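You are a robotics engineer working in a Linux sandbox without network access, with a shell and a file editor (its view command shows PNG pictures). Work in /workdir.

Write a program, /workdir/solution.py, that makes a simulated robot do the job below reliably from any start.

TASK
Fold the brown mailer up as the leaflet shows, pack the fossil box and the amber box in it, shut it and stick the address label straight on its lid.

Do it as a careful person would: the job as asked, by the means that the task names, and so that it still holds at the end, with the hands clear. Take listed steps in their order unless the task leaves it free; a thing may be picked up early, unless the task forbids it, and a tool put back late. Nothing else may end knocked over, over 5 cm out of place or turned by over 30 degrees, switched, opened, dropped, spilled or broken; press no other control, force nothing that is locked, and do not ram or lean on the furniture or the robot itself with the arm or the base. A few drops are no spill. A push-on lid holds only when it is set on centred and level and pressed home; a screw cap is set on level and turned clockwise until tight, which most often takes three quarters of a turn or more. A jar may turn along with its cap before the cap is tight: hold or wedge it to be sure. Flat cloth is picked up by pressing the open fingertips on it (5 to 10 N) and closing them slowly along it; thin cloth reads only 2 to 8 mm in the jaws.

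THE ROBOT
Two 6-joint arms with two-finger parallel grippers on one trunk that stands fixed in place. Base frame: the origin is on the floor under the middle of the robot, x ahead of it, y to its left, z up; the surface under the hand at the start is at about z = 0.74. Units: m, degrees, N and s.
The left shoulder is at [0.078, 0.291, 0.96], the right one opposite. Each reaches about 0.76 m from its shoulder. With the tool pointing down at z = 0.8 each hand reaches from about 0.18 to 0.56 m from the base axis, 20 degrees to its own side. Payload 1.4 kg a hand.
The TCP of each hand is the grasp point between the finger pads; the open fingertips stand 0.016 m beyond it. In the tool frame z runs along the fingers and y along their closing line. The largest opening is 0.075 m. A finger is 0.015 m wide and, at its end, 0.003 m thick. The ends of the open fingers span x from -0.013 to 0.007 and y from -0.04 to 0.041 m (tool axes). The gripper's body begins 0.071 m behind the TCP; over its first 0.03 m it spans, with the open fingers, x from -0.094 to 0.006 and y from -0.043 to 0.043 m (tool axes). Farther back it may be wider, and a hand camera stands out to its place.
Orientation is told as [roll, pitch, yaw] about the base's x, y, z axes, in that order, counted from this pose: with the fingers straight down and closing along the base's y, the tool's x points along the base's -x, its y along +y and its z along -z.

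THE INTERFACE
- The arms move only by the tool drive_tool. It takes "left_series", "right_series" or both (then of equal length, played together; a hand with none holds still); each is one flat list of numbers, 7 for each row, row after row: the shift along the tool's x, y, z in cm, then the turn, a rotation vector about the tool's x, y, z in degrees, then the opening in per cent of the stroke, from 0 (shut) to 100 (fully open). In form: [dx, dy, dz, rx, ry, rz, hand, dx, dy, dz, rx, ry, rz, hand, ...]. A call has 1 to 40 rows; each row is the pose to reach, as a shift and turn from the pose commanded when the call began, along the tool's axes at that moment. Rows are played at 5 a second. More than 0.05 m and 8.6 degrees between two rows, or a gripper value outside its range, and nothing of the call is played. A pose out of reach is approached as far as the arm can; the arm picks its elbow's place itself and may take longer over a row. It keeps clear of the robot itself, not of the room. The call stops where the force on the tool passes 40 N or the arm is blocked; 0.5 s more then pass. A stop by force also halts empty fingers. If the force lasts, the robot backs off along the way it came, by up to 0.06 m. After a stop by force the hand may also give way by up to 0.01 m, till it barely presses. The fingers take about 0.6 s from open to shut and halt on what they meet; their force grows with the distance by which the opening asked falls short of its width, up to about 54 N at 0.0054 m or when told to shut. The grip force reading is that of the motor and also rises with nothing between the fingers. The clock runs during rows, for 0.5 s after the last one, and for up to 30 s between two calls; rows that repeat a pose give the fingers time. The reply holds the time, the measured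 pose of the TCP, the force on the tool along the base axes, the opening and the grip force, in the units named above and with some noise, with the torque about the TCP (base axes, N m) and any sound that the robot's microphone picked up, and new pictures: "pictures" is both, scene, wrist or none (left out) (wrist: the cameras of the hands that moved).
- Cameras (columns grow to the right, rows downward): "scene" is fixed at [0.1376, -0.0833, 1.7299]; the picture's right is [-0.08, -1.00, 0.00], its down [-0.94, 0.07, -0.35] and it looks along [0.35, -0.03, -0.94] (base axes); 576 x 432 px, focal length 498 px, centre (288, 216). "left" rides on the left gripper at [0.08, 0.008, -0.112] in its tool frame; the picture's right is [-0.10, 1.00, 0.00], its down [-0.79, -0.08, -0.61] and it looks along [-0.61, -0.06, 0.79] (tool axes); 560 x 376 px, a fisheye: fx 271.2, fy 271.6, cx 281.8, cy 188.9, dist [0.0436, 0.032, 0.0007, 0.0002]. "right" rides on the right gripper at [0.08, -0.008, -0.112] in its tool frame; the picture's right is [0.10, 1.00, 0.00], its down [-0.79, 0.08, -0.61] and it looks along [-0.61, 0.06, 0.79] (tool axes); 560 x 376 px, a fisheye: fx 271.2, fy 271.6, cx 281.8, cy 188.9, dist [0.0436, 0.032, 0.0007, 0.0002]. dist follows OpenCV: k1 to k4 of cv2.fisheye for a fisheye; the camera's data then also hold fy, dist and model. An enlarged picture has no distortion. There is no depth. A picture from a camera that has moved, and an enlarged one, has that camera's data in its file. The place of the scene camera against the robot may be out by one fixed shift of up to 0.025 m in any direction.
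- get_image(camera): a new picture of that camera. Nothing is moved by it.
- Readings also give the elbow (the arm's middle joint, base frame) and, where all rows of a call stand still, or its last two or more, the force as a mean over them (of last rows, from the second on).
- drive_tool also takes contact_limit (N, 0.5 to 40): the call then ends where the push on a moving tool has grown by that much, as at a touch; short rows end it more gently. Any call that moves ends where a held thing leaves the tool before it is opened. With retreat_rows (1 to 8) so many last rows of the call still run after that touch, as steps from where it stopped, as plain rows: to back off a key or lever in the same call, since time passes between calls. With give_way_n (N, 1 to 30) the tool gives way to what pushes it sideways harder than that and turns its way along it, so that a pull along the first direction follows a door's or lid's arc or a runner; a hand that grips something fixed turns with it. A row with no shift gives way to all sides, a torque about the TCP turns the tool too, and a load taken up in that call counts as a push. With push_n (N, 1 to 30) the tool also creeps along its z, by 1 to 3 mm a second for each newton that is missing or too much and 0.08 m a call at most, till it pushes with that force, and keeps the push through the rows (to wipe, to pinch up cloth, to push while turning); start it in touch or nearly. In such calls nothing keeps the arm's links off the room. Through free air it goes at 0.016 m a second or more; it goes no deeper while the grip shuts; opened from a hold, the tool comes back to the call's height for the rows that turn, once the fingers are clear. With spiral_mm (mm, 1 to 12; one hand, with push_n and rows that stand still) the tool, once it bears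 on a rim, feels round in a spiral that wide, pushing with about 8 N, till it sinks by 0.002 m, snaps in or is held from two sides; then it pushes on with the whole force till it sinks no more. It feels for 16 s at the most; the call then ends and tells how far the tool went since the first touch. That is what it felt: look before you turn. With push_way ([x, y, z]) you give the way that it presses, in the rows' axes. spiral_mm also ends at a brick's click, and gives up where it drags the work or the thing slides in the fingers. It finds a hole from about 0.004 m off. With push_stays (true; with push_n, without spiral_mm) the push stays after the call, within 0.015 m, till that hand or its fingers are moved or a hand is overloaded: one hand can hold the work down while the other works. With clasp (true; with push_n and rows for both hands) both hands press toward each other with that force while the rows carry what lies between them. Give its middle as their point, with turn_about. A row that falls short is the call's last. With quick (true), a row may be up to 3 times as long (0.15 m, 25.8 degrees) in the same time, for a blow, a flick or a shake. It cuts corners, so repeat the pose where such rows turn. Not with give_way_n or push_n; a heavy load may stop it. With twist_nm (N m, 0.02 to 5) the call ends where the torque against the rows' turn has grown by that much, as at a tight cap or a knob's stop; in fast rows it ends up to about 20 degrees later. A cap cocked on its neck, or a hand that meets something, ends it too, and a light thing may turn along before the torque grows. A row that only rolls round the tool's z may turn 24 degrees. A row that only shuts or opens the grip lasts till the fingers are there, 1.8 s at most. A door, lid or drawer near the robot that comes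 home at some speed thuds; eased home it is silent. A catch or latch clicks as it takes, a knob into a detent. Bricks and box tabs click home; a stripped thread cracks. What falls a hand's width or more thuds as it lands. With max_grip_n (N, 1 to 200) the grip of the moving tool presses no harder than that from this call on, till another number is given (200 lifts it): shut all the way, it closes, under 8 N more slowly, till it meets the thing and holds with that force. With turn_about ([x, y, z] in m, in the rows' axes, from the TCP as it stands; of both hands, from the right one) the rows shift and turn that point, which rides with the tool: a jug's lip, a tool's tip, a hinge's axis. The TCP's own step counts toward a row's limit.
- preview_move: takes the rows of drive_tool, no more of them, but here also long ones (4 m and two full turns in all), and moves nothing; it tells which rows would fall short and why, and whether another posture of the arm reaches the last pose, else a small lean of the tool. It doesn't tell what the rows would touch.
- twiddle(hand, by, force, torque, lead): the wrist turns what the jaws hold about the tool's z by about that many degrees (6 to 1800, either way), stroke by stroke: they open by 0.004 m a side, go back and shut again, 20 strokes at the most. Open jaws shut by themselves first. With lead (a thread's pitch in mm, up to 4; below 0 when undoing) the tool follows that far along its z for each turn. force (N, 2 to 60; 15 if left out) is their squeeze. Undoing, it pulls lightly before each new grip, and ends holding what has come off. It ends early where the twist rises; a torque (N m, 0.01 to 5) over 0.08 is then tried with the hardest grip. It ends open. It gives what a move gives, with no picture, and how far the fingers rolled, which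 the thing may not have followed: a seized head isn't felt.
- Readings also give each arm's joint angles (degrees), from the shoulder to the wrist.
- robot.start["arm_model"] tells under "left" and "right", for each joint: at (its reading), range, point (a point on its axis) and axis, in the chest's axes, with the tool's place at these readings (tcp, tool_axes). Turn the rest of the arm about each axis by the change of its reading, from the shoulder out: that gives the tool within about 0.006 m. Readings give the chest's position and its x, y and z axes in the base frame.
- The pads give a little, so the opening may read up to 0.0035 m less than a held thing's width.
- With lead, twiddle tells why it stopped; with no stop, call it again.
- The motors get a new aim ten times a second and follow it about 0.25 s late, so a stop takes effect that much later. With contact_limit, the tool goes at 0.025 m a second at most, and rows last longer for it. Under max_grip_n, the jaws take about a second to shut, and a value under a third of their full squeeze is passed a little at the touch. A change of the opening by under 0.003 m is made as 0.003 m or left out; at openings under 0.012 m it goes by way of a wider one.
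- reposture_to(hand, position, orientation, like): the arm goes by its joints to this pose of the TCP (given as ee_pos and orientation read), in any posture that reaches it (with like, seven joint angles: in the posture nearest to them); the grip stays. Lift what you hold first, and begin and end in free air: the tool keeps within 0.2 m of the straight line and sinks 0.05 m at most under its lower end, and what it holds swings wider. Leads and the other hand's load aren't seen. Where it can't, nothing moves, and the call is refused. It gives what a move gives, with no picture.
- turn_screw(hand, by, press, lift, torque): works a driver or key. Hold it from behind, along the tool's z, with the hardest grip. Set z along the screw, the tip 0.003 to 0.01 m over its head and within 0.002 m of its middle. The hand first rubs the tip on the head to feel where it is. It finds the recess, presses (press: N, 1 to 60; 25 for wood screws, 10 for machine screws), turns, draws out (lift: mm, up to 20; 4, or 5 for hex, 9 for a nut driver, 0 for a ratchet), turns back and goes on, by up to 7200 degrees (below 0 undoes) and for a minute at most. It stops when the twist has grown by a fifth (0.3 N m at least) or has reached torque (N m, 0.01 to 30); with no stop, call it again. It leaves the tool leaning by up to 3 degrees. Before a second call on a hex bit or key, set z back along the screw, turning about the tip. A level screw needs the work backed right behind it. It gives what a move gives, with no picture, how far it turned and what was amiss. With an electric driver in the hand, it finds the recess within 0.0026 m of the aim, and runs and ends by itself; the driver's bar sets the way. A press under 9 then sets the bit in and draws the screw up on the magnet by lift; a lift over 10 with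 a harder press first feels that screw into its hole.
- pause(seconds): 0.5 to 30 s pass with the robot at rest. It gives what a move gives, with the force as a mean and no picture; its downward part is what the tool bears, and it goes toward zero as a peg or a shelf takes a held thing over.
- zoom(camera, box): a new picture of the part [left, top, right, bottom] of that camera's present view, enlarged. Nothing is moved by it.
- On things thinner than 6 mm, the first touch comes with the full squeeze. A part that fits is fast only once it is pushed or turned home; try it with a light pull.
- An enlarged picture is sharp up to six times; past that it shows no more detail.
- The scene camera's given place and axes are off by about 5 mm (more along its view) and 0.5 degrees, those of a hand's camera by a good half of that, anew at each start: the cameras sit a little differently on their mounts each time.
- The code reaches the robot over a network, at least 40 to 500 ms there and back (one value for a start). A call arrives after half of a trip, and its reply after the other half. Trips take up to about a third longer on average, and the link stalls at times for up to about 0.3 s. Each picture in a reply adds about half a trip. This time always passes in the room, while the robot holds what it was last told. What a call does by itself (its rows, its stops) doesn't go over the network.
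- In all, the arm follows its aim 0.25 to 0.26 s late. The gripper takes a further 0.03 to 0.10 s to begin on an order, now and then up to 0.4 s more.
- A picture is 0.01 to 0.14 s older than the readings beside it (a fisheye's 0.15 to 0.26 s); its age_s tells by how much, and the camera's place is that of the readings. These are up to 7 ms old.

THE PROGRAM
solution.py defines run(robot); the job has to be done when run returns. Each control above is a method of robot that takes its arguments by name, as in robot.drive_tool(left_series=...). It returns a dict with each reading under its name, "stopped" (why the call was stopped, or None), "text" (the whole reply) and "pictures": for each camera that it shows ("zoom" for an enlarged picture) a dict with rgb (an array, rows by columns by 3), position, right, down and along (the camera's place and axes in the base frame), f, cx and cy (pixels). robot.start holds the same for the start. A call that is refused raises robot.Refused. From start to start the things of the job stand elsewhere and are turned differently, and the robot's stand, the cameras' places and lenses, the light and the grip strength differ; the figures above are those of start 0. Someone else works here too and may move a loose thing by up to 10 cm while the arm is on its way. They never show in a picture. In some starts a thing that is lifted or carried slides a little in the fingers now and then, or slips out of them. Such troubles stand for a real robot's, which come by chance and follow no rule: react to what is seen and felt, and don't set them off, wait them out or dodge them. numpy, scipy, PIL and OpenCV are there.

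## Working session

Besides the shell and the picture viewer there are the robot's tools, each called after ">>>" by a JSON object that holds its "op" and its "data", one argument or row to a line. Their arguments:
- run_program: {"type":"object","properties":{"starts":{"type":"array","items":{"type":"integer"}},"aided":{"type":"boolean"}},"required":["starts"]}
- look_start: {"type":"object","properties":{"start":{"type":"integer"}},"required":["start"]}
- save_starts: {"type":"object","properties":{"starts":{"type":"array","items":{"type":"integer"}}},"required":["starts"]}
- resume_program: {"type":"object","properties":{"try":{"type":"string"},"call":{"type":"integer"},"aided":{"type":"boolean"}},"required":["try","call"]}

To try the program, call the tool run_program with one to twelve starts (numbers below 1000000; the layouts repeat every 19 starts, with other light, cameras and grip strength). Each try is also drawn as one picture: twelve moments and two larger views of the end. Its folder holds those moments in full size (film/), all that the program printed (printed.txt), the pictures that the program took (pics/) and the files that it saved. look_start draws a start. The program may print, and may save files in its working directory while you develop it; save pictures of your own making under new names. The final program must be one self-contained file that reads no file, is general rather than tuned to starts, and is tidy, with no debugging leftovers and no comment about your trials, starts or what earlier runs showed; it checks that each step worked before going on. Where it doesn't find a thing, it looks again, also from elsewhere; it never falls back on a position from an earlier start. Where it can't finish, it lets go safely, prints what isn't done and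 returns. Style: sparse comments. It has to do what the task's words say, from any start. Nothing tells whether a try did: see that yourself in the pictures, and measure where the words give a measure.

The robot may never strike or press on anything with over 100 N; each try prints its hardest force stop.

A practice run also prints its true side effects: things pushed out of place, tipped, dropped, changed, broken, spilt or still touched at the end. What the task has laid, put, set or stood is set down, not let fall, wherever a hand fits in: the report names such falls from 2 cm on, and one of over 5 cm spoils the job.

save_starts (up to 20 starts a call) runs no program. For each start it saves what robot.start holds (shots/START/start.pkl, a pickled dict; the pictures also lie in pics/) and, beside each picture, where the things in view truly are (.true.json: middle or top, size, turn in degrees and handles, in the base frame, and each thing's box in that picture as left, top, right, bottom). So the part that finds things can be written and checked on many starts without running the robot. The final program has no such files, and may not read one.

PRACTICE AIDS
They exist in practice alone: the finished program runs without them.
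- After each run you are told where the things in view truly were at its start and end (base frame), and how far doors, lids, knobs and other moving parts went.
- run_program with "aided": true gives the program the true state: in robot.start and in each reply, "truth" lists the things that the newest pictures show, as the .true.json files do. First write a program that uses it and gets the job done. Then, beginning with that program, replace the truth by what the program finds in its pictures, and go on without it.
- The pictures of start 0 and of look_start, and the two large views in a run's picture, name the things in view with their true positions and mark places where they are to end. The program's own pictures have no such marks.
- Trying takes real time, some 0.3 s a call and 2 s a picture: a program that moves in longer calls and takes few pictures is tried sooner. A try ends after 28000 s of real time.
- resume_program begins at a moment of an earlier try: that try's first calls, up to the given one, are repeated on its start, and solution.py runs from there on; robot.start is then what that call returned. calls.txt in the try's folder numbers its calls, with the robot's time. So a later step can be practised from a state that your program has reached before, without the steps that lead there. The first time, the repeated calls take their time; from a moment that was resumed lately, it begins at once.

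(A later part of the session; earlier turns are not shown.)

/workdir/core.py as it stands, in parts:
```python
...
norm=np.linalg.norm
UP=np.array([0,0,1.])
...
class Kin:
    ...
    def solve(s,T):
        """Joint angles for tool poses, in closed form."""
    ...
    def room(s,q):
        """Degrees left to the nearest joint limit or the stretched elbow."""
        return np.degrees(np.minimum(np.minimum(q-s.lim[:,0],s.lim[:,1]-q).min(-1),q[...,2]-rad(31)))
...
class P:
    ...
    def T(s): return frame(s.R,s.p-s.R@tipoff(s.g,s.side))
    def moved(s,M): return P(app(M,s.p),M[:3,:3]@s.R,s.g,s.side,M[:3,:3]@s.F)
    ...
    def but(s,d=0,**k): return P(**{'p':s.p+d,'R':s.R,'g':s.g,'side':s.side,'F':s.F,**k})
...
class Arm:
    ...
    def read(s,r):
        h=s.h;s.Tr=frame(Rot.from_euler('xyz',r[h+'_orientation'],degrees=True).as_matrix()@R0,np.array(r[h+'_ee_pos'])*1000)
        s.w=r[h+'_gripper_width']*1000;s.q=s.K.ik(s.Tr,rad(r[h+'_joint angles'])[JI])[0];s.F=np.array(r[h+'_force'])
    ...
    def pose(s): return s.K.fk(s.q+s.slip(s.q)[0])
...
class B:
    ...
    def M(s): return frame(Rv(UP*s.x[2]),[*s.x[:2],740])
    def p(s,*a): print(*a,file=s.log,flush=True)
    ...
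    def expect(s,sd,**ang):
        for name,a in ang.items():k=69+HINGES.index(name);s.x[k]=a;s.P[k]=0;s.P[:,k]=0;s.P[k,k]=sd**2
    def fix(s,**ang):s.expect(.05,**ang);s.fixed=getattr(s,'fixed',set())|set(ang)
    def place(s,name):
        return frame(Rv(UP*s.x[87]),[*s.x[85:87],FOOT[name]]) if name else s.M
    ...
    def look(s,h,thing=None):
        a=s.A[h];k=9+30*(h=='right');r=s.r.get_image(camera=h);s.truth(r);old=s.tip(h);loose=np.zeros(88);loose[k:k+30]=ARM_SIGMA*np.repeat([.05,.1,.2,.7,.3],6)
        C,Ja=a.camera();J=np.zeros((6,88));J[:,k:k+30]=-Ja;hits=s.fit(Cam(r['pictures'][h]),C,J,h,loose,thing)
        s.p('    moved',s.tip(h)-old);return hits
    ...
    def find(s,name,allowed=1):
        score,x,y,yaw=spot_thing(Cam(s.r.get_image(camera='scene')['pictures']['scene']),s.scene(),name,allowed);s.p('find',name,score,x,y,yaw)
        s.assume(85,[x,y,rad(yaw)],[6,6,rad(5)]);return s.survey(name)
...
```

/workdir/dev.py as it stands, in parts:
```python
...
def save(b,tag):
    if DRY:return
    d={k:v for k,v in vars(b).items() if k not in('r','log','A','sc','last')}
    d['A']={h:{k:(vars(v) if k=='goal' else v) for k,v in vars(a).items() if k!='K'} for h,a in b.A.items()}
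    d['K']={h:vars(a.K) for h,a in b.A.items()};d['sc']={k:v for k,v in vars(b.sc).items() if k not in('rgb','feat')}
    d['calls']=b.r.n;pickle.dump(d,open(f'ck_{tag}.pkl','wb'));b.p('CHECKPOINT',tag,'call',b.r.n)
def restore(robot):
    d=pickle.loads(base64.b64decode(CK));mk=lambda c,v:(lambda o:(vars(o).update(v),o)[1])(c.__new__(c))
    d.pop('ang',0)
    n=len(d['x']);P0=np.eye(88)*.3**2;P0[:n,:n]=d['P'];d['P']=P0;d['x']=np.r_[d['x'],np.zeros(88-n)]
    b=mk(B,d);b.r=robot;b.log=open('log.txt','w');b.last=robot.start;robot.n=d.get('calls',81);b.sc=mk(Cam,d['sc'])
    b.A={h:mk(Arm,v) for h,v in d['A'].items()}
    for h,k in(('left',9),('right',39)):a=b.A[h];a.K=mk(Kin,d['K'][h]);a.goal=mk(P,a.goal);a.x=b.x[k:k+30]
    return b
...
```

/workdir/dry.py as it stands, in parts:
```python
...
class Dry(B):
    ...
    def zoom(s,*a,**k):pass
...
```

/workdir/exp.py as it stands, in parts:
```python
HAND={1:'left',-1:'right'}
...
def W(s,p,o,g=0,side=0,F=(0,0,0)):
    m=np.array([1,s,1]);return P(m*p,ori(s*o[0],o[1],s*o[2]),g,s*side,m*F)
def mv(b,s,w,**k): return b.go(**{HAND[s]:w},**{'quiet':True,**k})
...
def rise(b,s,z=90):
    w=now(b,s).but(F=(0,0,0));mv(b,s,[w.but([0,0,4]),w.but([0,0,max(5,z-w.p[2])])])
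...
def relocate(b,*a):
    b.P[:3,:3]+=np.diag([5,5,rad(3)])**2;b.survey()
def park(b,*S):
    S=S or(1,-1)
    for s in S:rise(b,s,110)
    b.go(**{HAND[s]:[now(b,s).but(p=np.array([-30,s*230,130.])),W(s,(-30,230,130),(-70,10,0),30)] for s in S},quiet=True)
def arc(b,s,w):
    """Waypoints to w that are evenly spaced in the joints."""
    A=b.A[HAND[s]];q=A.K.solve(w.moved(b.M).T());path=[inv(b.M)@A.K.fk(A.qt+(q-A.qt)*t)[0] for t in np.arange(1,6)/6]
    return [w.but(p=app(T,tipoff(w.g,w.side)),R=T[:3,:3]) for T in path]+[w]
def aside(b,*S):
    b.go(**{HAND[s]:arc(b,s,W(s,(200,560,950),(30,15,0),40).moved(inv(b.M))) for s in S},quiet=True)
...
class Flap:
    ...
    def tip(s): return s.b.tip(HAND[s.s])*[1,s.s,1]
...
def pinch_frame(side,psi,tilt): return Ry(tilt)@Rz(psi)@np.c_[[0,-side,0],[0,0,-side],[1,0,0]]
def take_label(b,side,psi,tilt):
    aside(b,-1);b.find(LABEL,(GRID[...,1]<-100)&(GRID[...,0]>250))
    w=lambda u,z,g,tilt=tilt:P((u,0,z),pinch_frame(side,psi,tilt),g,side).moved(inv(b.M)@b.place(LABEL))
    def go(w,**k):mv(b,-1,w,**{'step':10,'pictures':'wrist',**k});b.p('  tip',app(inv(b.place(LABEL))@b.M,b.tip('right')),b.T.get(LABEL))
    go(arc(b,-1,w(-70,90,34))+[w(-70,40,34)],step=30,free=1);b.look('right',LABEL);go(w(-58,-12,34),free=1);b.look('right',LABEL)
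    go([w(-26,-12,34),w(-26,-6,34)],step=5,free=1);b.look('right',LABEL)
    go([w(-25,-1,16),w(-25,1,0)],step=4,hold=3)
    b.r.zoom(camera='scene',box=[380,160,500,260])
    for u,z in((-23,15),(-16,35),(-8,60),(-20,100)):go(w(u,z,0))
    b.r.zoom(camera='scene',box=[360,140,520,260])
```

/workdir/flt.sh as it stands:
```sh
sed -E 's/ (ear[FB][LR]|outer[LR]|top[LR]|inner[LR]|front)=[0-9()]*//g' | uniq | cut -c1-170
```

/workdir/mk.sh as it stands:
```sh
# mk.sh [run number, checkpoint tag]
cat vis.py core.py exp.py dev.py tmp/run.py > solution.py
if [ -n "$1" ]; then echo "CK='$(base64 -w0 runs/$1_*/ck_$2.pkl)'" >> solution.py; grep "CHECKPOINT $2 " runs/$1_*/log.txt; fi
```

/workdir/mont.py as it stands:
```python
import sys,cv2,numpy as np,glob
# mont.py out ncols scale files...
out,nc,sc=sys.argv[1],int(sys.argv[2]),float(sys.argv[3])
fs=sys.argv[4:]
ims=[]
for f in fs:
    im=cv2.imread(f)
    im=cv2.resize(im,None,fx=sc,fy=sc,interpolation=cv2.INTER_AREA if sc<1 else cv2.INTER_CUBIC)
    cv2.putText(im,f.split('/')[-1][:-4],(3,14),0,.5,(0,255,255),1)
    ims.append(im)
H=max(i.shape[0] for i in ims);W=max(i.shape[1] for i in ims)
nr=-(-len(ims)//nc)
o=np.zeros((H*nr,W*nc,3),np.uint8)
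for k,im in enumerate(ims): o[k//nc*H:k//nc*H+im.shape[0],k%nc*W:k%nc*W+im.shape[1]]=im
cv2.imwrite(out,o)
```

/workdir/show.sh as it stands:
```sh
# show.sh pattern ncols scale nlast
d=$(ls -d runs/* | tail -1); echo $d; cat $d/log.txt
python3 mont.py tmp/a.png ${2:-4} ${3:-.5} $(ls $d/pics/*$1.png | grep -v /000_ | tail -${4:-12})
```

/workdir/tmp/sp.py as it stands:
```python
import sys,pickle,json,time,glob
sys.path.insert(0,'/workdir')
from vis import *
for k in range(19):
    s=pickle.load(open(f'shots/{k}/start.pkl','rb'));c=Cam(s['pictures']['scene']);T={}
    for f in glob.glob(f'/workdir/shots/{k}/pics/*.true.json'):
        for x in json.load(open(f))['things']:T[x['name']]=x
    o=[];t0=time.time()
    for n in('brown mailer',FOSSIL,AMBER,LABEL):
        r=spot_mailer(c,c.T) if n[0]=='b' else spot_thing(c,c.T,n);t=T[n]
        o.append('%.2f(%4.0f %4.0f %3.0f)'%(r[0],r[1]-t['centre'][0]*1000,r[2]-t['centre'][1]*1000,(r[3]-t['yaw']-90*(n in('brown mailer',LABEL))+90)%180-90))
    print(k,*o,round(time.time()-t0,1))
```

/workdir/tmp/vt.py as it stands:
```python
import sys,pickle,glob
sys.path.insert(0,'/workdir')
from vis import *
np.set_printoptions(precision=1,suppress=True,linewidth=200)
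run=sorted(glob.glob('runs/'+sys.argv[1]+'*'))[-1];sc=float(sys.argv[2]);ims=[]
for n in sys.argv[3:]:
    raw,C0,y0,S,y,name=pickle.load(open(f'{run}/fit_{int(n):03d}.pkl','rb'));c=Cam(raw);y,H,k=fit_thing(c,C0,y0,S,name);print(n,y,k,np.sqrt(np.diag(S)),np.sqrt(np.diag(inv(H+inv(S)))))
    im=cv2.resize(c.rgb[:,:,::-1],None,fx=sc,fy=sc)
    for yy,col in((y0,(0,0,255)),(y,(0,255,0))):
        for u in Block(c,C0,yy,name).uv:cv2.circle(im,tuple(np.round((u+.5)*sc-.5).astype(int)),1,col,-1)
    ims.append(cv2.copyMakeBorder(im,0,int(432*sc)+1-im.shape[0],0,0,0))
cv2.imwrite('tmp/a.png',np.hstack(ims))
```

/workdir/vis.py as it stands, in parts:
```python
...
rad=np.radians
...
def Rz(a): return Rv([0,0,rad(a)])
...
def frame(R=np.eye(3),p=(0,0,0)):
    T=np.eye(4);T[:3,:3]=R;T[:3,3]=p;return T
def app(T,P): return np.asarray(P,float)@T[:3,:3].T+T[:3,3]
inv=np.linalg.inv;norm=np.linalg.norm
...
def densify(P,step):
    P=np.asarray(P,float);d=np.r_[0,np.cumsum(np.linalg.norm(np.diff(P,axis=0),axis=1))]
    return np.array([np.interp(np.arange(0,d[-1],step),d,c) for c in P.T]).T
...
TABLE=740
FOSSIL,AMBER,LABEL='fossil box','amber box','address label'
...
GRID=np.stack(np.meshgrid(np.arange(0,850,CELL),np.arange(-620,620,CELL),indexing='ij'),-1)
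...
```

>>> {"op": "resume_program", "data": {
  "try": "runs/070_start15",
  "call": 366,
  "aided": true
}}

```text
start 15: the program ran to its end; ended at 930 s after 20 calls; force stops 0; side effects: swap label is still touched; picture: runs/074_start15/film.png
truly, at the start (base frame, m): brown mailer middle [0.359, -0.015, 0.741], turned -81.0 degrees; fossil box middle [0.484, 0.263, 0.753], turned -87.0 degrees; brown mailer inside top [0.363, -0.015, 0.743], turned -81.0 degrees; amber box middle [0.388, 0.258, 0.753], turned -87.0 degrees; address label middle [0.444, -0.408, 0.815], turned -64.0 degrees; brown mailer right front ear middle [0.295, -0.133, 0.741], turned to -0.0 degrees (shut 90.0, open 0.0); brown mailer left inner wall middle [0.33, 0.163, 0.741], turned to 0.0 degrees (shut 90.0, open 0.0); brown mailer right outer wall middle [0.378, -0.129, 0.741], turned to -0.0 degrees (shut 90.0, open 0.0); brown mailer left wall top middle [0.335, 0.131, 0.741], turned to 0.0 degrees (shut 90.0, open 0.0); brown mailer right wall top middle [0.383, -0.162, 0.741], turned to 0.0 degrees (shut 90.0, open 0.0); brown mailer left outer wall middle [0.341, 0.099, 0.741], turned to -0.0 degrees (shut 90.0, open 0.0); brown mailer front wall middle [0.277, -0.028, 0.741], turned to 0.0 degrees (shut 90.0, open 0.0); brown mailer right inner wall middle [0.388, -0.194, 0.741], turned to 0.0 degrees (shut 90.0, open 0.0); swap tray middle [0.436, 0.26, 0.746], turned -87.0 degrees; brown mailer left back ear middle [0.423, 0.103, 0.741], turned to 0.0 degrees (shut 90.0, open 0.0); brown mailer right back ear middle [0.457, -0.107, 0.741], turned to 0.0 degrees (shut 90.0, open 0.0)
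truly, at the end (base frame, m): brown mailer middle [0.38, -0.04, 0.741], turned -98.0 degrees; brown mailer inside top [0.384, -0.04, 0.743], turned -98.0 degrees; address label middle [0.443, -0.411, 0.905], turned -65.0 degrees; swap tray middle [0.436, 0.26, 0.746], turned -87.0 degrees; label feeder middle [0.485, -0.388, 0.777], turned -64.0 degrees; brown mailer left wall top middle [0.391, 0.042, 0.801], turned to 81.4 degrees (shut 90.0, open 0.0); brown mailer left outer wall middle [0.392, 0.046, 0.771], turned to 89.6 degrees (shut 90.0, open 0.0); brown mailer left inner wall middle [0.391, 0.039, 0.773], turned to 97.9 degrees (shut 90.0, open 0.0); brown mailer lid middle [0.38, -0.04, 0.798], turned to 91.4 degrees (shut 90.0, open 0.0); brown mailer front wall middle [0.326, -0.032, 0.771], turned to 89.2 degrees (shut 90.0, open 0.0); brown mailer back wall middle [0.433, -0.047, 0.771], turned to 91.2 degrees (shut 90.0, open 0.0); yellow t-shirt middle [0.656, -0.575, 0.785], its own corners (two of the hem, then the upper outer ends) [[0.654, -0.638, 0.747], [0.651, -0.586, 0.746], [0.752, -0.519, 0.746], [0.573, -0.624, 0.746]], the middle of its top edge [0.68, -0.522, 0.761], 16% lying open; washing trug middle [0.66, -0.577, 0.775], turned -90.0 degrees; brown mailer right wall top middle [0.369, -0.122, 0.801], turned to 82.2 degrees (shut 90.0, open 0.0); brown mailer right lid wing middle [0.371, -0.113, 0.777], turned to 91.4 degrees (shut 90.0, open 0.0); brown mailer right outer wall middle [0.368, -0.125, 0.771], turned to 89.6 degrees (shut 90.0, open 0.0)
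truly, parts that move: brown mailer right front ear turns from 90 (shut) to 0 (open) degrees: -0 at the start, -0 to 89.5 on the way, 89.5 at the end; brown mailer left inner wall turns from 90 (shut) to 0 (open) degrees: 0 at the start, 0 to 97.9 on the way, 97.9 at the end; brown mailer right outer wall turns from 90 (shut) to 0 (open) degrees: -0 at the start, -0 to 89.6 on the way, 89.6 at the end; brown mailer left wall top turns from 90 (shut) to 0 (open) degrees: 0 at the start, 0 to 81.4 on the way, 81.4 at the end; brown mailer right wall top turns from 90 (shut) to 0 (open) degrees: 0 at the start, 0 to 82.2 on the way, 82.2 at the end; brown mailer left outer wall turns from 90 (shut) to 0 (open) degrees: -0 at the start, -0 to 89.6 on the way, 89.6 at the end; brown mailer front wall turns from 90 (shut) to 0 (open) degrees: 0 at the start, 0 to 89.2 on the way, 89.2 at the end; brown mailer right inner wall turns from 90 (shut) to 0 (open) degrees: 0 at the start, 0 to 97.1 on the way, 97.1 at the end
```

```bash
cd /workdir; bash show.sh '' 4 .6 12 | bash flt.sh | grep -v '   t ' | sed "s/'name': 'address label', //; s/'size.*0.0\], //"
```

```text
runs/074_start15
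look scene 370 n 162 M [381.9 -39.1] [-8.3] ([0.38, -0.04], -8.0) back=89(91) lid=91(91) tuck=88(88) wingL=92(92) wingR=92(91)
find address label 1.0542693 441 -407 25
look scene 373 n 149 address label [ 440.5 -408.5] [25.2] ([0.444, -0.408], 26.0) 
  tip [-71.6   0.9  39. ] {'centre': [0.444, -0.408, 0.815], 'yaw': -64.0, 'tilt': 0, 'foot_top_z': [0.814, 0.816]}
look right 375 n 54 address label [ 437.7 -409.4] [25.2] ([0.444, -0.408], 26.0) 
    moved [2.4 1.6 3. ]
  tip [-61.    0.  -15.1] {'centre': [0.444, -0.408, 0.815], 'yaw': -64.0, 'tilt': 0, 'foot_top_z': [0.814, 0.816]}
look right 377 n 46 address label [ 437.2 -409.3] [25.2] ([0.444, -0.408], 26.0) 
    moved [ 0.6 -0.1  1.5]
  tip [-26.1   1.5  -6.5] {'centre': [0.445, -0.407, 0.817], 'yaw': -64.0, 'tilt': 0, 'foot_top_z': [0.815, 0.819]}
look right 379 n 84 address label [ 436.8 -409.3] [25.3] ([0.445, -0.407], 26.0) 
    moved [-1.6 -1.1 -0.8]
  tip [-21.6  -0.1   3.1] {'centre': [0.447, -0.406, 0.824], 'yaw': -64.0, 'tilt': 1, 'foot_top_z': [0.816, 0.831]}
  tip [-20.3  -0.   17. ] {'centre': [0.447, -0.407, 0.83], 'yaw': -64.0, 'tilt': 21, 'foot_top_z': [0.815, 0.845]}
  tip [-15.8  -0.9  36.4] {'centre': [0.447, -0.408, 0.841], 'yaw': -65.0, 'tilt': 39, 'foot_top_z': [0.817, 0.864]}
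  tip [-7.6 -1.  59.8] {'centre': [0.454, -0.405, 0.864], 'yaw': -65.0, 'tilt': 39, 'foot_top_z': [0.841, 0.888]}
  tip [-19.8  -1.3 100.5] {'centre': [0.443, -0.411, 0.905], 'yaw': -65.0, 'tilt': 39, 'foot_top_z': [0.882, 0.929]}
CHECKPOINT u call 386
```

View /workdir/tmp/a.png

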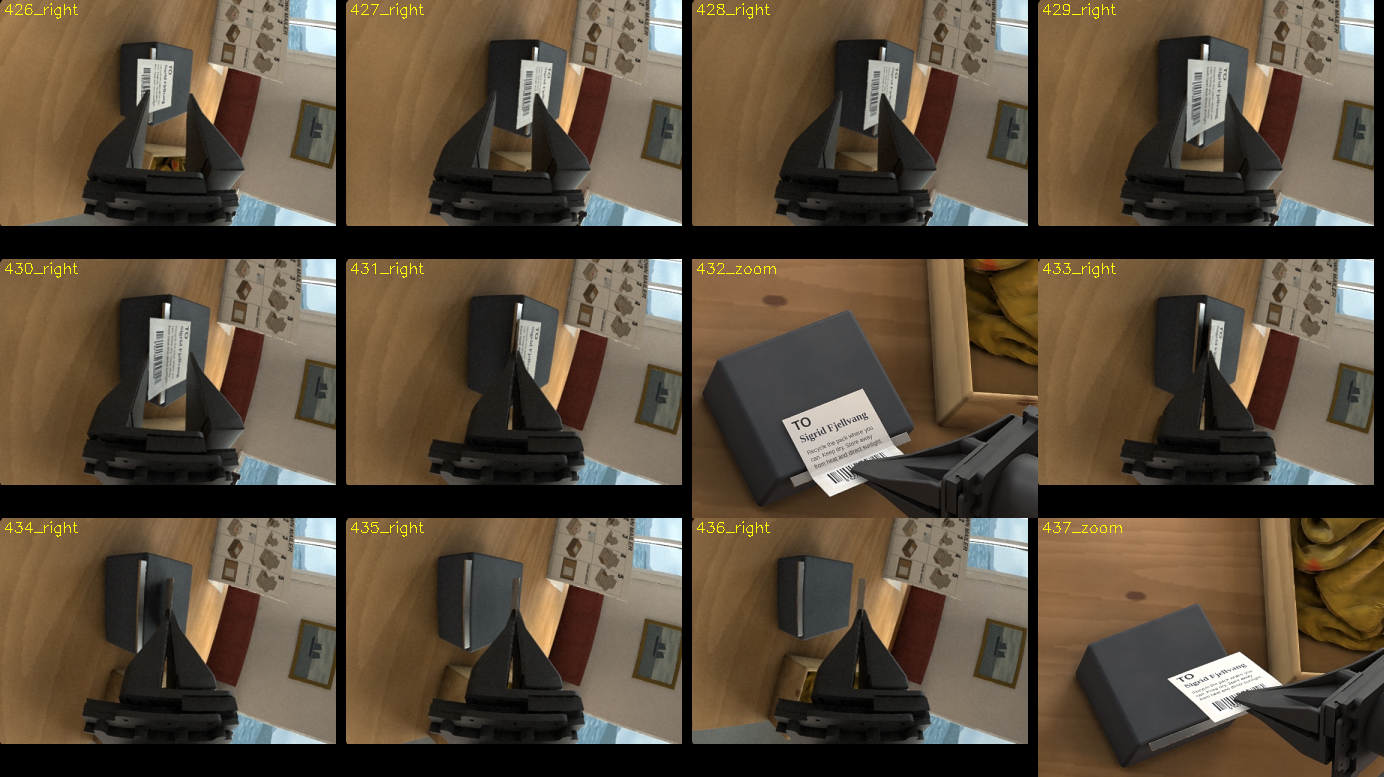

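```bash
cd /workdir
python3 - <<'E'
s=open('/workdir/exp.py').read()
a=s.index("def take_label")
s=s[:a]+'''def cage(x,y,z): return np.vstack([densify([(x[0],b,c),(x[1],b,c),(x[1],y[0],c),(x[0],y[0],c),(x[0],b,c)],15) for b in y[1:] for c in z]+[[(a,b,c) for a in x for b in y for c in z]])
HULL=np.vstack([cage((-94,6),(-43,43),(-101,-55)),cage((-80,-8),(-36,36),(-170,-135)),cage((72,98),(-22,22),(-128,-100)),[(x,y,z) for x,z in((-95,-40),(-60,-28),(4,-25)) for y in(-25,25)]])
def block(O,x,y,z): return inv(O@frame(p=np.mean([x,y,z],1))),np.ptp([x,y,z],axis=1)/2
TRUNK=[block(np.eye(4),(-300,175),(-600,600),(0,860)),block(np.eye(4),(-300,2000),(-2000,2000),(0,TABLE-5))]+[block(np.eye(4),(-300,190),(s*200,s*400),(0,930)) for s in HAND]
def gap(points,blocks):
    d=[abs(app(O,points))-half for O,half in blocks];return min((norm(np.maximum(v,0),axis=-1)+np.minimum(v.max(-1),0)).min() for v in d)
def ease(b,s,path,blocks=()):
    """How comfortably a hand takes these poses: the least of its joints' room in degrees and its clearance in 2 mm."""
    K=b.A[HAND[s]].K;T=np.array([w.moved(b.M).T() for w in path]);room=K.room(K.solve(T)).min()
    return room if room<0 else min(room,gap(np.vstack([app(t,HULL) for t in T]),[*TRUNK,*blocks])/2-3,12)
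LID=61;ADDRESS=frame(p=(3,-20,LID))
def label_grip(O,side,psi,tilt): return lambda u,z,g=0:P((u,0,z),pinch_frame(side,psi,tilt),g,side).moved(O)
def plan_label(b):
    O=inv(b.M)@b.place(LABEL);solid=[block(b.place(LABEL),(-14,105),(-60,60),(-75,0)),block(b.M,(-56,56),(-88,88),(0,62))];plans=[]
    for side in HAND:
        for psi in range(-60,61,10):
            pick=max((ease(b,-1,[w(-70,60,34),w(-58,-12,34),w(-25,0),w(-8,60)],solid)-t/5,t) for t in(30,37,44,51) for w in[label_grip(O,side,psi,t)])
            lay=max((ease(b,-1,[w(-10,80),w(-22,8),w(-50,15,20)],solid)-t/8,t) for t in(40,48,56,64) for w in[label_grip(ADDRESS,side,psi,t)])
            plans.append((min(pick[0],lay[0])+(pick[0]+lay[0])/10-abs(psi)/20,side,psi,pick[1],lay[1]))
    b.p('label plan',max(plans));return max(plans)[1:]
def take_label(b,side,psi,tilt):
    w=lambda *a:label_grip(inv(b.M)@b.place(LABEL),side,psi,tilt)(*a)
    def go(w,**k):mv(b,-1,w,**{'step':10,**k});b.p('  tip',app(inv(b.place(LABEL))@b.M,b.tip('right')))
    go(arc(b,-1,w(-70,80,34))+[w(-70,40,34)],step=30,free=1);b.look('right',LABEL);go(w(-58,-12,34),free=1);b.look('right',LABEL)
    go([w(-27,-12,34),w(-27,-7,34)],step=5,free=1);b.look('right',LABEL)
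    go([w(-26,-2,16),w(-27,0)],step=4,hold=3);go([w(-24,15),w(-16,35),w(-8,60),w(-20,100)],pictures='wrist')
def lay_label(b,side,psi,tilt):
    w=label_grip(ADDRESS,side,psi,tilt);reach=61;u,z=37.5-reach*np.cos(rad(tilt)),reach*np.sin(rad(tilt))
    def go(w,**k):mv(b,-1,w,**{'step':8,'pictures':'wrist',**k});t=b.T[LABEL];b.p('  tip',b.tip('right')-ADDRESS[:3,3],app(inv(b.M@ADDRESS),np.array(t['centre'])*1000),t['yaw']+90,t['tilt'],t['foot_top_z'])
    go(arc(b,-1,w(u,z+70))+[w(u,z+35)],step=30,free=1);b.look('right');go(w(u,z+12),free=1);b.zoom(w=130)
    go(w(u,z-3),step=4);go(w((u-23)/2-2,z*.6),step=4);go(w(-22,9),step=4);b.zoom(w=130)
    press=lambda u,z,F=0:W(1,(u,0,z),(-60,35,0),40,0,(0,0,-F)).moved(ADDRESS)
    mv(b,1,[press(25,60).but([0,80,20]),press(25,40),press(25,10)],quiet=False);mv(b,1,press(25,0,5),step=4,quiet=False);b.zoom(w=130)
    go(w(-22,9,14),hold=2);go(w(-34,8,14),step=3);go(w(-50,15,14),step=4);b.zoom(w=130);go(w(-60,70,14),step=30);aside(b,-1);b.zoom(w=130)
    for u in(0,-25):rise(b,1,75);mv(b,1,[press(u,14),press(u,0,5)],step=5,hold=2,quiet=False)
    park(b,1);b.zoom(w=130);b.p(b.T[LABEL])
'''
open('/workdir/exp.py','w').write(s)
E
cat > tmp/run.py <<'E'
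def main(robot):
    b=restore(robot);b.expect(2,lid=91,tuck=88);b.fix(lid=91,tuck=88,wingL=92,wingR=92);park(b);relocate(b)
    aside(b,-1);b.find(LABEL,(GRID[...,1]<-100)&(GRID[...,0]>250));side,psi,pick,lay=plan_label(b)
    take_label(b,side,psi,pick);save(b,'u');lay_label(b,side,psi,lay)
E
cat > tmp/t2.py <<'E'
exec(open('/workdir/dry.py').read());import time
for k in range(19):
    b=Dry(k,(385,-20,0));t=b.T[LABEL];b.x[85:]=t['centre'][0]*1000,t['centre'][1]*1000,rad(t['yaw']+90);b.p=lambda *a:print(k,t['centre'][:2],t['yaw']+90,np.array(a[1]),end=' ');t0=time.time();plan_label(b);print(round(time.time()-t0,1))
E
python3 tmp/t2.py
```

```text
0 [0.471, -0.367] 35.0 [-7.9 -1.  20.  30.  40. ] 0.1
1 [0.468, -0.306] 34.0 [ -4.9   1.  -20.   30.   64. ] 0.2
2 [0.432, -0.24] 9.0 [ 2.7  1.   0.  44.  64. ] 0.1
3 [0.524, -0.32] -35.0 [ 5.  1.  0. 30. 64.] 0.2
4 [0.345, -0.302] -8.0 [ -9.7   1.  -10.   30.   64. ] 0.1
5 [0.451, -0.375] 5.0 [ 3.9  1.   0.  44.  64. ] 0.1
6 [0.344, -0.268] 21.0 [-11.5  -1.   50.   51.   40. ] 0.1
7 [0.383, -0.359] 7.0 [-8.2 -1.  30.  51.  40. ] 0.1
8 [0.447, -0.294] -34.0 [ 5.  1.  0. 30. 64.] 0.1
9 [0.502, -0.253] 40.0 [ -4.3   1.  -10.   30.   64. ] 0.1
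10 [0.397, -0.241] 1.0 [ -4.3   1.  -10.   51.   64. ] 0.1
11 [0.415, -0.375] 7.0 [  1.1   1.  -10.   51.   64. ] 0.1
12 [0.549, -0.262] -7.0 [ 5.  1.  0. 30. 64.] 0.1
13 [0.393, -0.28] 13.0 [-7.2  1.  10.  51.  64. ] 0.1
14 [0.481, -0.313] -24.0 [ 5.  1.  0. 30. 64.] 0.1
15 [0.444, -0.408] 26.0 [-7.8 -1.  30.  37.  40. ] 0.1
16 [0.399, -0.413] 28.0 [-7.9 -1.  20.  30.  40. ] 0.1
17 [0.411, -0.274] 14.0 [-1.4  1.  10.  51.  64. ] 0.1
18 [0.51, -0.305] -14.0 [ 5.  1.  0. 30. 64.] 0.1
```

```bash
cd /workdir; cat > tmp/t3.py <<'E'
exec(open('/workdir/dry.py').read())
def row(b,O,pts,solid,tilts):
    o=[]
    for side in HAND:
        for t in tilts:
            e=[ease(b,-1,[label_grip(O,side,psi,t)(*p) for p in pts],solid) for psi in range(-75,76,15)]
            o.append(''.join('.' if v<0 else str(min(9,int(v))) for v in e))
        o.append('|')
    return ' '.join(o)
b=Dry(15)
for pose in[(385,-20,0),(385,-20,25),(385,-20,-25),(385,40,0),(385,-80,0),(385,40,25),(430,-20,0),(430,-20,25),(385,-20,60)]:
    b.x[:3]=pose[0],pose[1],rad(pose[2]);print(pose,row(b,ADDRESS,[(-10,80),(-22,8),(-45,15,20)],[block(b.M,(-56,56),(-88,88),(0,62))],(30,45,60,75)))
for k in range(19):
    b=Dry(k,(385,-20,0));t=b.T[LABEL];b.x[85:]=t['centre'][0]*1000,t['centre'][1]*1000,rad(t['yaw']+90)
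    print('%2d %s %3d'%(k,b.x[85:87],t['yaw']+90),row(b,inv(b.M)@b.place(LABEL),[(-55,40,34),(-50,-10,34),(-25,0),(-8,60)],[block(b.place(LABEL),(-14,105),(-60,60),(-75,0))],(25,40,55,70)))
E
python3 tmp/t3.py
```

```text
(385, -20, 0) .....31.... ....17530.. ....699840. ....999994. | ........... ........... ........... ........... |
(385, -20, 25) .....31.... ....17530.. ....699840. ....999994. | ....13..... ....571.... ....996.... ....9992... |
(385, -20, -25) .....31.... ....17530.. ....599840. .....99994. | ........... ........... ........... ........... |
(385, 40, 0) .....31.... ....17530.. ....699840. ....299994. | ........... ........... ........... ........... |
(385, -80, 0) .....31.... ....17530.. ....699840. ....999994. | ........... ......1.... ......3.... ......42... |
(385, 40, 25) .....31.... ....17530.. ....699840. ....999994. | ....13..... ....271.... ....296.... ....3992... |
(430, -20, 0) .....31.... ....17530.. ....699840. ....999994. | ........... ......1.... ........... .......2... |
(430, -20, 25) .....31.... ....17530.. ....699840. ....999994. | ....13..... ...3571.... ...3996.... ...59992... |
(385, -20, 60) .....30.... ....17..... ....67..... ....98..... | ....13..... ..03571.... .048996.... .4999992... |
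 0 [ 471. -367.]  35 ........... ..4........ ........... ........... | ...99991... .0999997... 09999994... .699999.... |
 1 [ 468. -306.]  34 ....2...... .0591...... .036....... .035....... | ...29999... .5999999... 39999999... .6999995... |
 2 [ 432. -240.]   9 .0592...... .0599989... .0399999... .03599990.. | ......7950. ...9899950. ...9999930. ...9999530. |
 3 [ 524. -320.] -35 ...999990.. ...99999997 ...99999993 ....999996. | .....19310. ......5950. ......1730. ......1530. |
 4 [ 345. -302.]  -8 ........... ........... .032....... .03599992.. | ........... ........... ........... ....999530. |
 5 [ 451. -375.]   5 .051..4.... .059993.... .039993.... .035995.... | .9..19995.. .99999995.. .99999993.. .69999953.. |
 6 [ 344. -268.]  21 ........... ........... ........... .03.143.... | ........... .........0. .......330. ...8989530. |
 7 [ 383. -359.]   7 ........... .0......... .03977..... .035991.... | ........... ......0.50. .667899930. .69999953.. |
 8 [ 447. -294.] -34 ...9999.... ...9999960. ...99999993 ...5999996. | ........... ......0750. .......630. .......530. |
 9 [ 502. -253.]  40 ....9...... .0593...... .0360...... .034....... | ...99999... 49999999... 39999999... .699999.... |
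10 [ 397. -241.]   1 .0......... .0573...... .03999999.. .03599999.. | .........0. ......1650. ....999930. ....999530. |
11 [ 415. -375.]   7 .01........ .05843..... .03999..... .035990.... | .....1315.. .93158995.. .99999993.. .69999953.. |
12 [ 549. -262.]  -7 ..59999999. ..59999999. ..39999999. ...5999996. | ...6999950. ...2999950. ...1999930. ...2999530. |
13 [ 393. -280.]  13 ........... .04........ .039899.... .035999.... | .........0. ......4550. ..89999930. ..99999530. |
14 [ 481. -313.] -24 ..59999...8 ..599999997 ..399999993 ...5999996. | .....9..50. .....79950. .....69930. .....79530. |
15 [ 444. -408.]  26 ........... ..41....... .02........ ........... | ...79998... ..999999... 09999999... .6999992... |
16 [ 399. -413.]  28 ........... ........... ........... ........... | .....171... ...86599... .2799999... .6999995... |
17 [ 411. -274.]  14 .00........ .0563...... .039999.... .035999.... | ......0150. ....289950. ..99999930. ..99999530. |
18 [ 510. -305.] -14 ..59999699. ..59999999. ..39999999. ..35999996. | ....999950. ....999950. ....999930. ....999530. |
```

```bash
cd /workdir; python3 - <<'E'
s=open('/workdir/exp.py').read()
a=s.index("def label_grip")
s=s[:a]+'''def slope(a): return np.array([-np.cos(rad(a)),0,np.sin(rad(a))])
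BAR=np.array([-12.5,0,0]);BITE=14
def label_grip(O,side,psi,tilt): return lambda p,g=0:P(p,pinch_frame(side,psi,tilt),g,side).moved(O)
def pinch_path(w,tilt):
    at=lambda a:BAR+25*slope(a)-BITE*slope(tilt)
    return [w(at(0)+[-16,0,55],60),w(at(0)+[-16,0,-1],60)]+[w(at(tilt*k),60*(1-k)) for k in(0,.5,1)]+[w(BAR+[du,0,dz]+(25-BITE)*slope(tilt)) for du,dz in((1,12),(8,32),(16,56),(5,95))]
def lay_path(w,tilt):
    at=lambda a,b:[37.5,0,0]+25*slope(a)+25*slope(b)+(25-BITE)*slope(tilt)
    return [w(at(tilt,tilt)+UP*z) for z in(60,12,0)]+[w(at(tilt*a,tilt*b)) for a,b in((.5,.67),(0,.33),(0,0))]
def plan_label(b):
    O=inv(b.M)@b.place(LABEL);feeder=[block(b.place(LABEL),(-14,105),(-60,60),(-75,0))];plans=[]
    for side in HAND:
        for psi in range(-30,31,10):
            pick=max((ease(b,-1,pinch_path(label_grip(O,side,psi,t),t),feeder)-t/7,t) for t in range(30,76,9))
            for turn in range(0,41,8):
                M=frame(Rz(turn),(turn*.7,0,0));solid=[*feeder,block(b.M@M,(-56,56),(-88,88),(0,LID))]
                lay=max((ease(b,-1,lay_path(label_grip(M@ADDRESS,side,psi,t),t),solid)-t/7,t) for t in range(39,76,9))
                plans.append((min(pick[0],lay[0])+(pick[0]+lay[0])/4-abs(psi)/20-turn/20-2*(turn>0),turn,side,psi,pick[1],lay[1]))
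    b.p('label plan',max(plans));return max(plans)[1:]
def turn_box(b,turn):
    goal=b.x[2]+rad(turn)
    while goal-b.x[2]>rad(3):
        a=min(np.degrees(goal-b.x[2]),20);pivot=np.array([0,45,0]);w=lambda X,z:W(-1,(X,72,z),(-60,15,0))
        swung=[w(-57,35).moved(frame(Rz(k),pivot-Rz(k)@pivot)) for k in(a/2,a)]
        mv(b,-1,[w(-70,110),w(-70,35)]);mv(b,-1,[w(-57,35),*swung],step=6,quiet=False);mv(b,-1,swung[1].but([-10,0,0]));rise(b,-1,110)
        b.x[:2]=app(b.M,pivot-Rz(a)@pivot)[:2];b.x[2]+=rad(a);aside(b,-1);relocate(b)
def take_label(b,side,psi,tilt):
    path=lambda:pinch_path(label_grip(inv(b.M)@b.place(LABEL),side,psi,tilt),tilt)
    def go(w,**k):mv(b,-1,w,**{'step':10,**k});b.p('  tip',app(inv(b.place(LABEL))@b.M,b.tip('right')))
    go(arc(b,-1,path()[0].but(UP*40))+path()[:1],step=30,free=1);b.look('right',LABEL);go(path()[1],free=1);b.look('right',LABEL)
    go(path()[2],step=5,free=1);b.look('right',LABEL);go(path()[3:5],step=4,hold=3);go(path()[5:],pictures='wrist')
def lay_label(b,side,psi,tilt):
    path=lay_path(label_grip(ADDRESS,side,psi,tilt),tilt)
    def go(w,**k):mv(b,-1,w,**{'step':8,'pictures':'wrist',**k});t=b.T[LABEL];b.p('  tip',b.tip('right')-ADDRESS[:3,3],app(inv(b.M@ADDRESS),np.array(t['centre'])*1000),t['yaw']+90,t['tilt'],t['foot_top_z'])
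    go(arc(b,-1,path[0]),step=30,free=1);b.look('right');go(path[1],free=1);b.look('right');b.zoom(w=130)
    for w in path[2:]:go(w,step=4)
    b.zoom(w=130);w=path[-1].but(g=14);go(w,hold=2);go(w.but([-12,0,-3]),step=3);go(w.but([-28,0,0]),step=4);b.zoom(w=130);go(w.but([-35,0,60]),step=30);b.zoom(w=130)
    press=lambda u,z,F=0:W(-1,(u,0,z),(0,10,0),40,0,(0,0,-F)).moved(ADDRESS)
    go(arc(b,-1,press(25,60)),step=30)
    for u in(25,0,-25):mv(b,-1,[press(u,20),press(u,8)]);mv(b,-1,[press(u,0),press(u,0,5)],step=5,hold=2,quiet=False);rise(b,-1,80)
    rise(b,-1,130);aside(b,-1);b.zoom(w=130);b.p(b.T[LABEL])
'''
open('/workdir/exp.py','w').write(s)
E
cat > tmp/run.py <<'E'
def main(robot):
    b=restore(robot);b.expect(2,lid=91,tuck=88);b.fix(lid=91,tuck=88,wingL=92,wingR=92);park(b);relocate(b)
    aside(b,-1);b.find(LABEL,(GRID[...,1]<-100)&(GRID[...,0]>250));turn,side,psi,pick,lay=plan_label(b);turn_box(b,turn)
    take_label(b,side,psi,pick);save(b,'u');lay_label(b,side,psi,lay)
E
python3 tmp/t2.py; bash mk.sh 070 t
```

```text
0 [0.471, -0.367] 35.0 [ 3.6 24.  -1.   0.  30.  57. ] 0.6
1 [0.468, -0.306] 34.0 [ 3.6 24.  -1.   0.  30.  57. ] 0.6
2 [0.432, -0.24] 9.0 [ 6.4  0.   1.   0.  39.  57. ] 0.6
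3 [0.524, -0.32] -35.0 [ 6.8  0.   1.   0.  30.  57. ] 0.6
4 [0.345, -0.302] -8.0 [ 4.2  0.   1.   0.  66.  57. ] 0.6
5 [0.451, -0.375] 5.0 [ 6.4  0.   1.   0.  39.  57. ] 0.6
6 [0.344, -0.268] 21.0 [ 2.6  0.   1.   0.  75.  57. ] 0.6
7 [0.383, -0.359] 7.0 [ 5.8  0.   1.   0.  57.  57. ] 0.6
8 [0.447, -0.294] -34.0 [ 6.8  0.   1.   0.  30.  57. ] 0.6
9 [0.502, -0.253] 40.0 [ 3.6 24.  -1.   0.  30.  57. ] 0.6
10 [0.397, -0.241] 1.0 [ 6.1  0.   1.   0.  48.  57. ] 0.6
11 [0.415, -0.375] 7.0 [ 6.1  0.   1.   0.  48.  57. ] 0.6
12 [0.549, -0.262] -7.0 [ 6.8  0.   1.   0.  30.  57. ] 0.6
13 [0.393, -0.28] 13.0 [ 5.8  0.   1.   0.  57.  57. ] 0.6
14 [0.481, -0.313] -24.0 [ 6.8  0.   1.   0.  30.  57. ] 0.6
15 [0.444, -0.408] 26.0 [ 3.6 24.  -1.   0.  30.  57. ] 0.6
16 [0.399, -0.413] 28.0 [ 3.2 24.  -1.   0.  39.  57. ] 0.6
17 [0.411, -0.274] 14.0 [ 6.1  0.   1.   0.  48.  57. ] 0.6
18 [0.51, -0.305] -14.0 [ 6.8  0.   1.   0.  30.  57. ] 0.7
CHECKPOINT t call 366
```

>>> {"op": "resume_program", "data": {
  "try": "runs/070_start15",
  "call": 366,
  "aided": true
}}

```text
start 15: the program ran to its end; ended at 1046 s after 68 calls; force stops 0; side effects: none; picture: runs/075_start15/film.png
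truly, at the start (base frame, m): brown mailer middle [0.359, -0.015, 0.741], turned -81.0 degrees; fossil box middle [0.484, 0.263, 0.753], turned -87.0 degrees; brown mailer inside top [0.363, -0.015, 0.743], turned -81.0 degrees; amber box middle [0.388, 0.258, 0.753], turned -87.0 degrees; address label middle [0.444, -0.408, 0.815], turned -64.0 degrees; brown mailer right front ear middle [0.295, -0.133, 0.741], turned to -0.0 degrees (shut 90.0, open 0.0); brown mailer left inner wall middle [0.33, 0.163, 0.741], turned to 0.0 degrees (shut 90.0, open 0.0); brown mailer right outer wall middle [0.378, -0.129, 0.741], turned to -0.0 degrees (shut 90.0, open 0.0); brown mailer left wall top middle [0.335, 0.131, 0.741], turned to 0.0 degrees (shut 90.0, open 0.0); brown mailer right wall top middle [0.383, -0.162, 0.741], turned to 0.0 degrees (shut 90.0, open 0.0); brown mailer left outer wall middle [0.341, 0.099, 0.741], turned to -0.0 degrees (shut 90.0, open 0.0); brown mailer front wall middle [0.277, -0.028, 0.741], turned to 0.0 degrees (shut 90.0, open 0.0); brown mailer right inner wall middle [0.388, -0.194, 0.741], turned to 0.0 degrees (shut 90.0, open 0.0); swap tray middle [0.436, 0.26, 0.746], turned -87.0 degrees; brown mailer left back ear middle [0.423, 0.103, 0.741], turned to 0.0 degrees (shut 90.0, open 0.0); brown mailer right back ear middle [0.457, -0.107, 0.741], turned to 0.0 degrees (shut 90.0, open 0.0)
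truly, at the end (base frame, m): brown mailer middle [0.386, -0.049, 0.741], turned -95.0 degrees; address label middle [0.389, -0.065, 0.8], turned -94.0 degrees; swap tray middle [0.436, 0.26, 0.746], turned -87.0 degrees; brown mailer left wall top middle [0.394, 0.033, 0.801], turned to 81.4 degrees (shut 90.0, open 0.0); brown mailer left outer wall middle [0.394, 0.037, 0.771], turned to 89.6 degrees (shut 90.0, open 0.0); brown mailer left front ear middle [0.363, 0.036, 0.77], turned to 89.5 degrees (shut 90.0, open 0.0); brown mailer left inner wall middle [0.393, 0.03, 0.773], turned to 97.9 degrees (shut 90.0, open 0.0); brown mailer left lid wing middle [0.394, 0.024, 0.777], turned to 92.3 degrees (shut 90.0, open 0.0); brown mailer lid middle [0.387, -0.049, 0.799], turned to 91.5 degrees (shut 90.0, open 0.0); brown mailer front wall middle [0.332, -0.044, 0.771], turned to 89.8 degrees (shut 90.0, open 0.0); brown mailer back wall middle [0.44, -0.054, 0.771], turned to 90.6 degrees (shut 90.0, open 0.0); brown mailer right lid wing middle [0.381, -0.123, 0.777], turned to 91.3 degrees (shut 90.0, open 0.0); brown mailer right wall top middle [0.379, -0.131, 0.801], turned to 82.2 degrees (shut 90.0, open 0.0); brown mailer right inner wall middle [0.379, -0.128, 0.772], turned to 97.0 degrees (shut 90.0, open 0.0); brown mailer right outer wall middle [0.378, -0.135, 0.771], turned to 89.6 degrees (shut 90.0, open 0.0); label feeder middle [0.485, -0.388, 0.777], turned -64.0 degrees
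truly, parts that move: brown mailer right front ear turns from 90 (shut) to 0 (open) degrees: -0 at the start, -0 to 89.5 on the way, 89.5 at the end; brown mailer left inner wall turns from 90 (shut) to 0 (open) degrees: 0 at the start, 0 to 97.9 on the way, 97.9 at the end; brown mailer right outer wall turns from 90 (shut) to 0 (open) degrees: -0 at the start, -0 to 89.6 on the way, 89.6 at the end; brown mailer left wall top turns from 90 (shut) to 0 (open) degrees: 0 at the start, 0 to 81.4 on the way, 81.4 at the end; brown mailer right wall top turns from 90 (shut) to 0 (open) degrees: 0 at the start, 0 to 82.2 on the way, 82.2 at the end; brown mailer left outer wall turns from 90 (shut) to 0 (open) degrees: -0 at the start, -0 to 89.6 on the way, 89.6 at the end; brown mailer front wall turns from 90 (shut) to 0 (open) degrees: 0 at the start, 0 to 89.8 on the way, 89.8 at the end; brown mailer right inner wall turns from 90 (shut) to 0 (open) degrees: 0 at the start, 0 to 97.1 on the way, 97 at the end
```

```bash
cd /workdir; bash show.sh 'zoom' 4 .6 8 | bash flt.sh | grep -v '   t ' | sed "s/'name': 'address label', //; s/'size.*0.0\], //; s/ back=.*//"
```

```text
runs/075_start15
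look scene 370 n 173 M [381.9 -39.1] [-8.3] ([0.38, -0.04], -8.0)
find address label 1.054644 441 -407 25
look scene 373 n 149 address label [ 440.5 -408.5] [25.2] ([0.444, -0.408], 26.0) 
label plan (3.5500000000000007, 24, -1, 0, 30, 57)
 r t 921.6 want [-13.5 -84.4  35. ] err [-8.6 -3.3 -1.3] rot [-0.1  2.   0.4] F [ 1.1  0.2 -0.4] w 0.0
look scene 379 n 132 M [406.  -42.2] [5.3] ([0.411, -0.041], 3.0)
 r t 938.6 want [-35.  -80.4  35. ] err [-8.9 -0.3 -0.9] rot [-0.1  2.1  0.1] F [ 1.1 -0.2 -0.6] w 0.0
look scene!!! 385 n 151 M [424.9 -40.8] [9.1] ([0.427, -0.038], 8.0)
 r t 955.9 want [-43.1 -77.8  35. ] err [-7.5  0.4 -1.4] rot [0.1 1.7 0.1] F [ 0.9 -0.2 -0.1] w 0.0
look scene 391 n 174 M [435.3 -38.2] [11.7] None
 r t 972.7 want [-48.7 -75.7  35. ] err [-6.9 -1.  -1.5] rot [-0.1  1.4  0.2] F [ 0.8  0.1 -0.1] w 0.0
look scene 397 n 177 M [441.3 -36.6] [14.1] None
  tip [-43.2   0.9  44.9]
look right 399 n 69 address label [ 437.3 -410.2] [25.3] ([0.444, -0.408], 26.0) 
    moved [1.8 1.2 1.9]
  tip [-43.6  -2.2  -8.5]
look right 401 n 59 address label [ 436.6 -410.5] [25.3] ([0.444, -0.408], 26.0) 
    moved [ 0.8 -0.1  0.9]
  tip [-26.2  -3.2  -7.5]
look right 403 n 61 address label [ 435.8 -410.6] [25.3] ([0.444, -0.408], 26.0) 
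    moved [-0.8 -0.5 -0.2]
  tip [-24.2   1.2   4.2]
  tip [-18.4   2.1  98.1]
CHECKPOINT u call 405
  tip [  0.4   1.5 103.3] [11.7  8.9 83. ] 15.0 61 [0.851, 0.918]
look right 407 n 128 M [442.7 -34. ] [13.9] None
    moved [-5.  -2.8  0.1]
  tip [ 5.4  1.8 63.4] [19.2  8.4 43. ] 15.0 59 [0.812, 0.877]
look right! 409 n 138 M [441.8 -33.6] [13.8] None
    moved [-1.4 -1.2 -1.6]
  tip [ 4.  -0.5 51.6] [19.7  6.8 33. ] 15.0 59 [0.802, 0.866]
  tip [-9.6 -2.5 35.8] [13.9  4.1 25. ] 15.0 38 [0.802, 0.85]
  tip [-16.4  -1.1  17.6] [10.  5. 16.] 15.0 18 [0.802, 0.832]
  tip [-17.5  -1.3  10.5] [ 9.8  4.1 12. ] 15.0 1 [0.802, 0.824]
  tip [-20.7  -0.4   7.9] [ 8.1  5.5 11. ] 15.0 1 [0.802, 0.822]
  tip [-29.   -1.1   6.3] [ 1.5  4.  10. ] 15.0 19 [0.802, 0.82]
  tip [-43.   -1.    9.7] [-13.    3.5  12. ] 14.0 23 [0.802, 0.824]
  tip [-53.7  -0.7  68.8] [-61.8   2.1   0. ] -4.0 4 [0.799, 0.803]
  tip [24.   3.8 60.9] [-61.8   2.1   0. ] -4.0 4 [0.799, 0.803]
 r t 1027.1 want [ 28. -20.  61.] err [ -9.6   2.9 -15.1] rot [ 0.6  2.5 -0.3] F [ 0.3 -0.9 -0.4] w 40.3
 r t 1032.0 want [  3. -20.  61.] err [-1.   1.4  3.5] rot [0.1 0.4 0.3] F [ 0.4 -0.1 -6.3] w 40.3
 r t 1036.9 want [-22. -20.  61.] err [1.9 0.5 3.6] rot [-0.1 -0.3  0.3] F [ 0.1  0.1 -6.3] w 40.3
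{'centre': [0.389, -0.065, 0.8], 'yaw': -94.0, 'tilt': 2, 'foot_top_z': [0.799, 0.802]}
```

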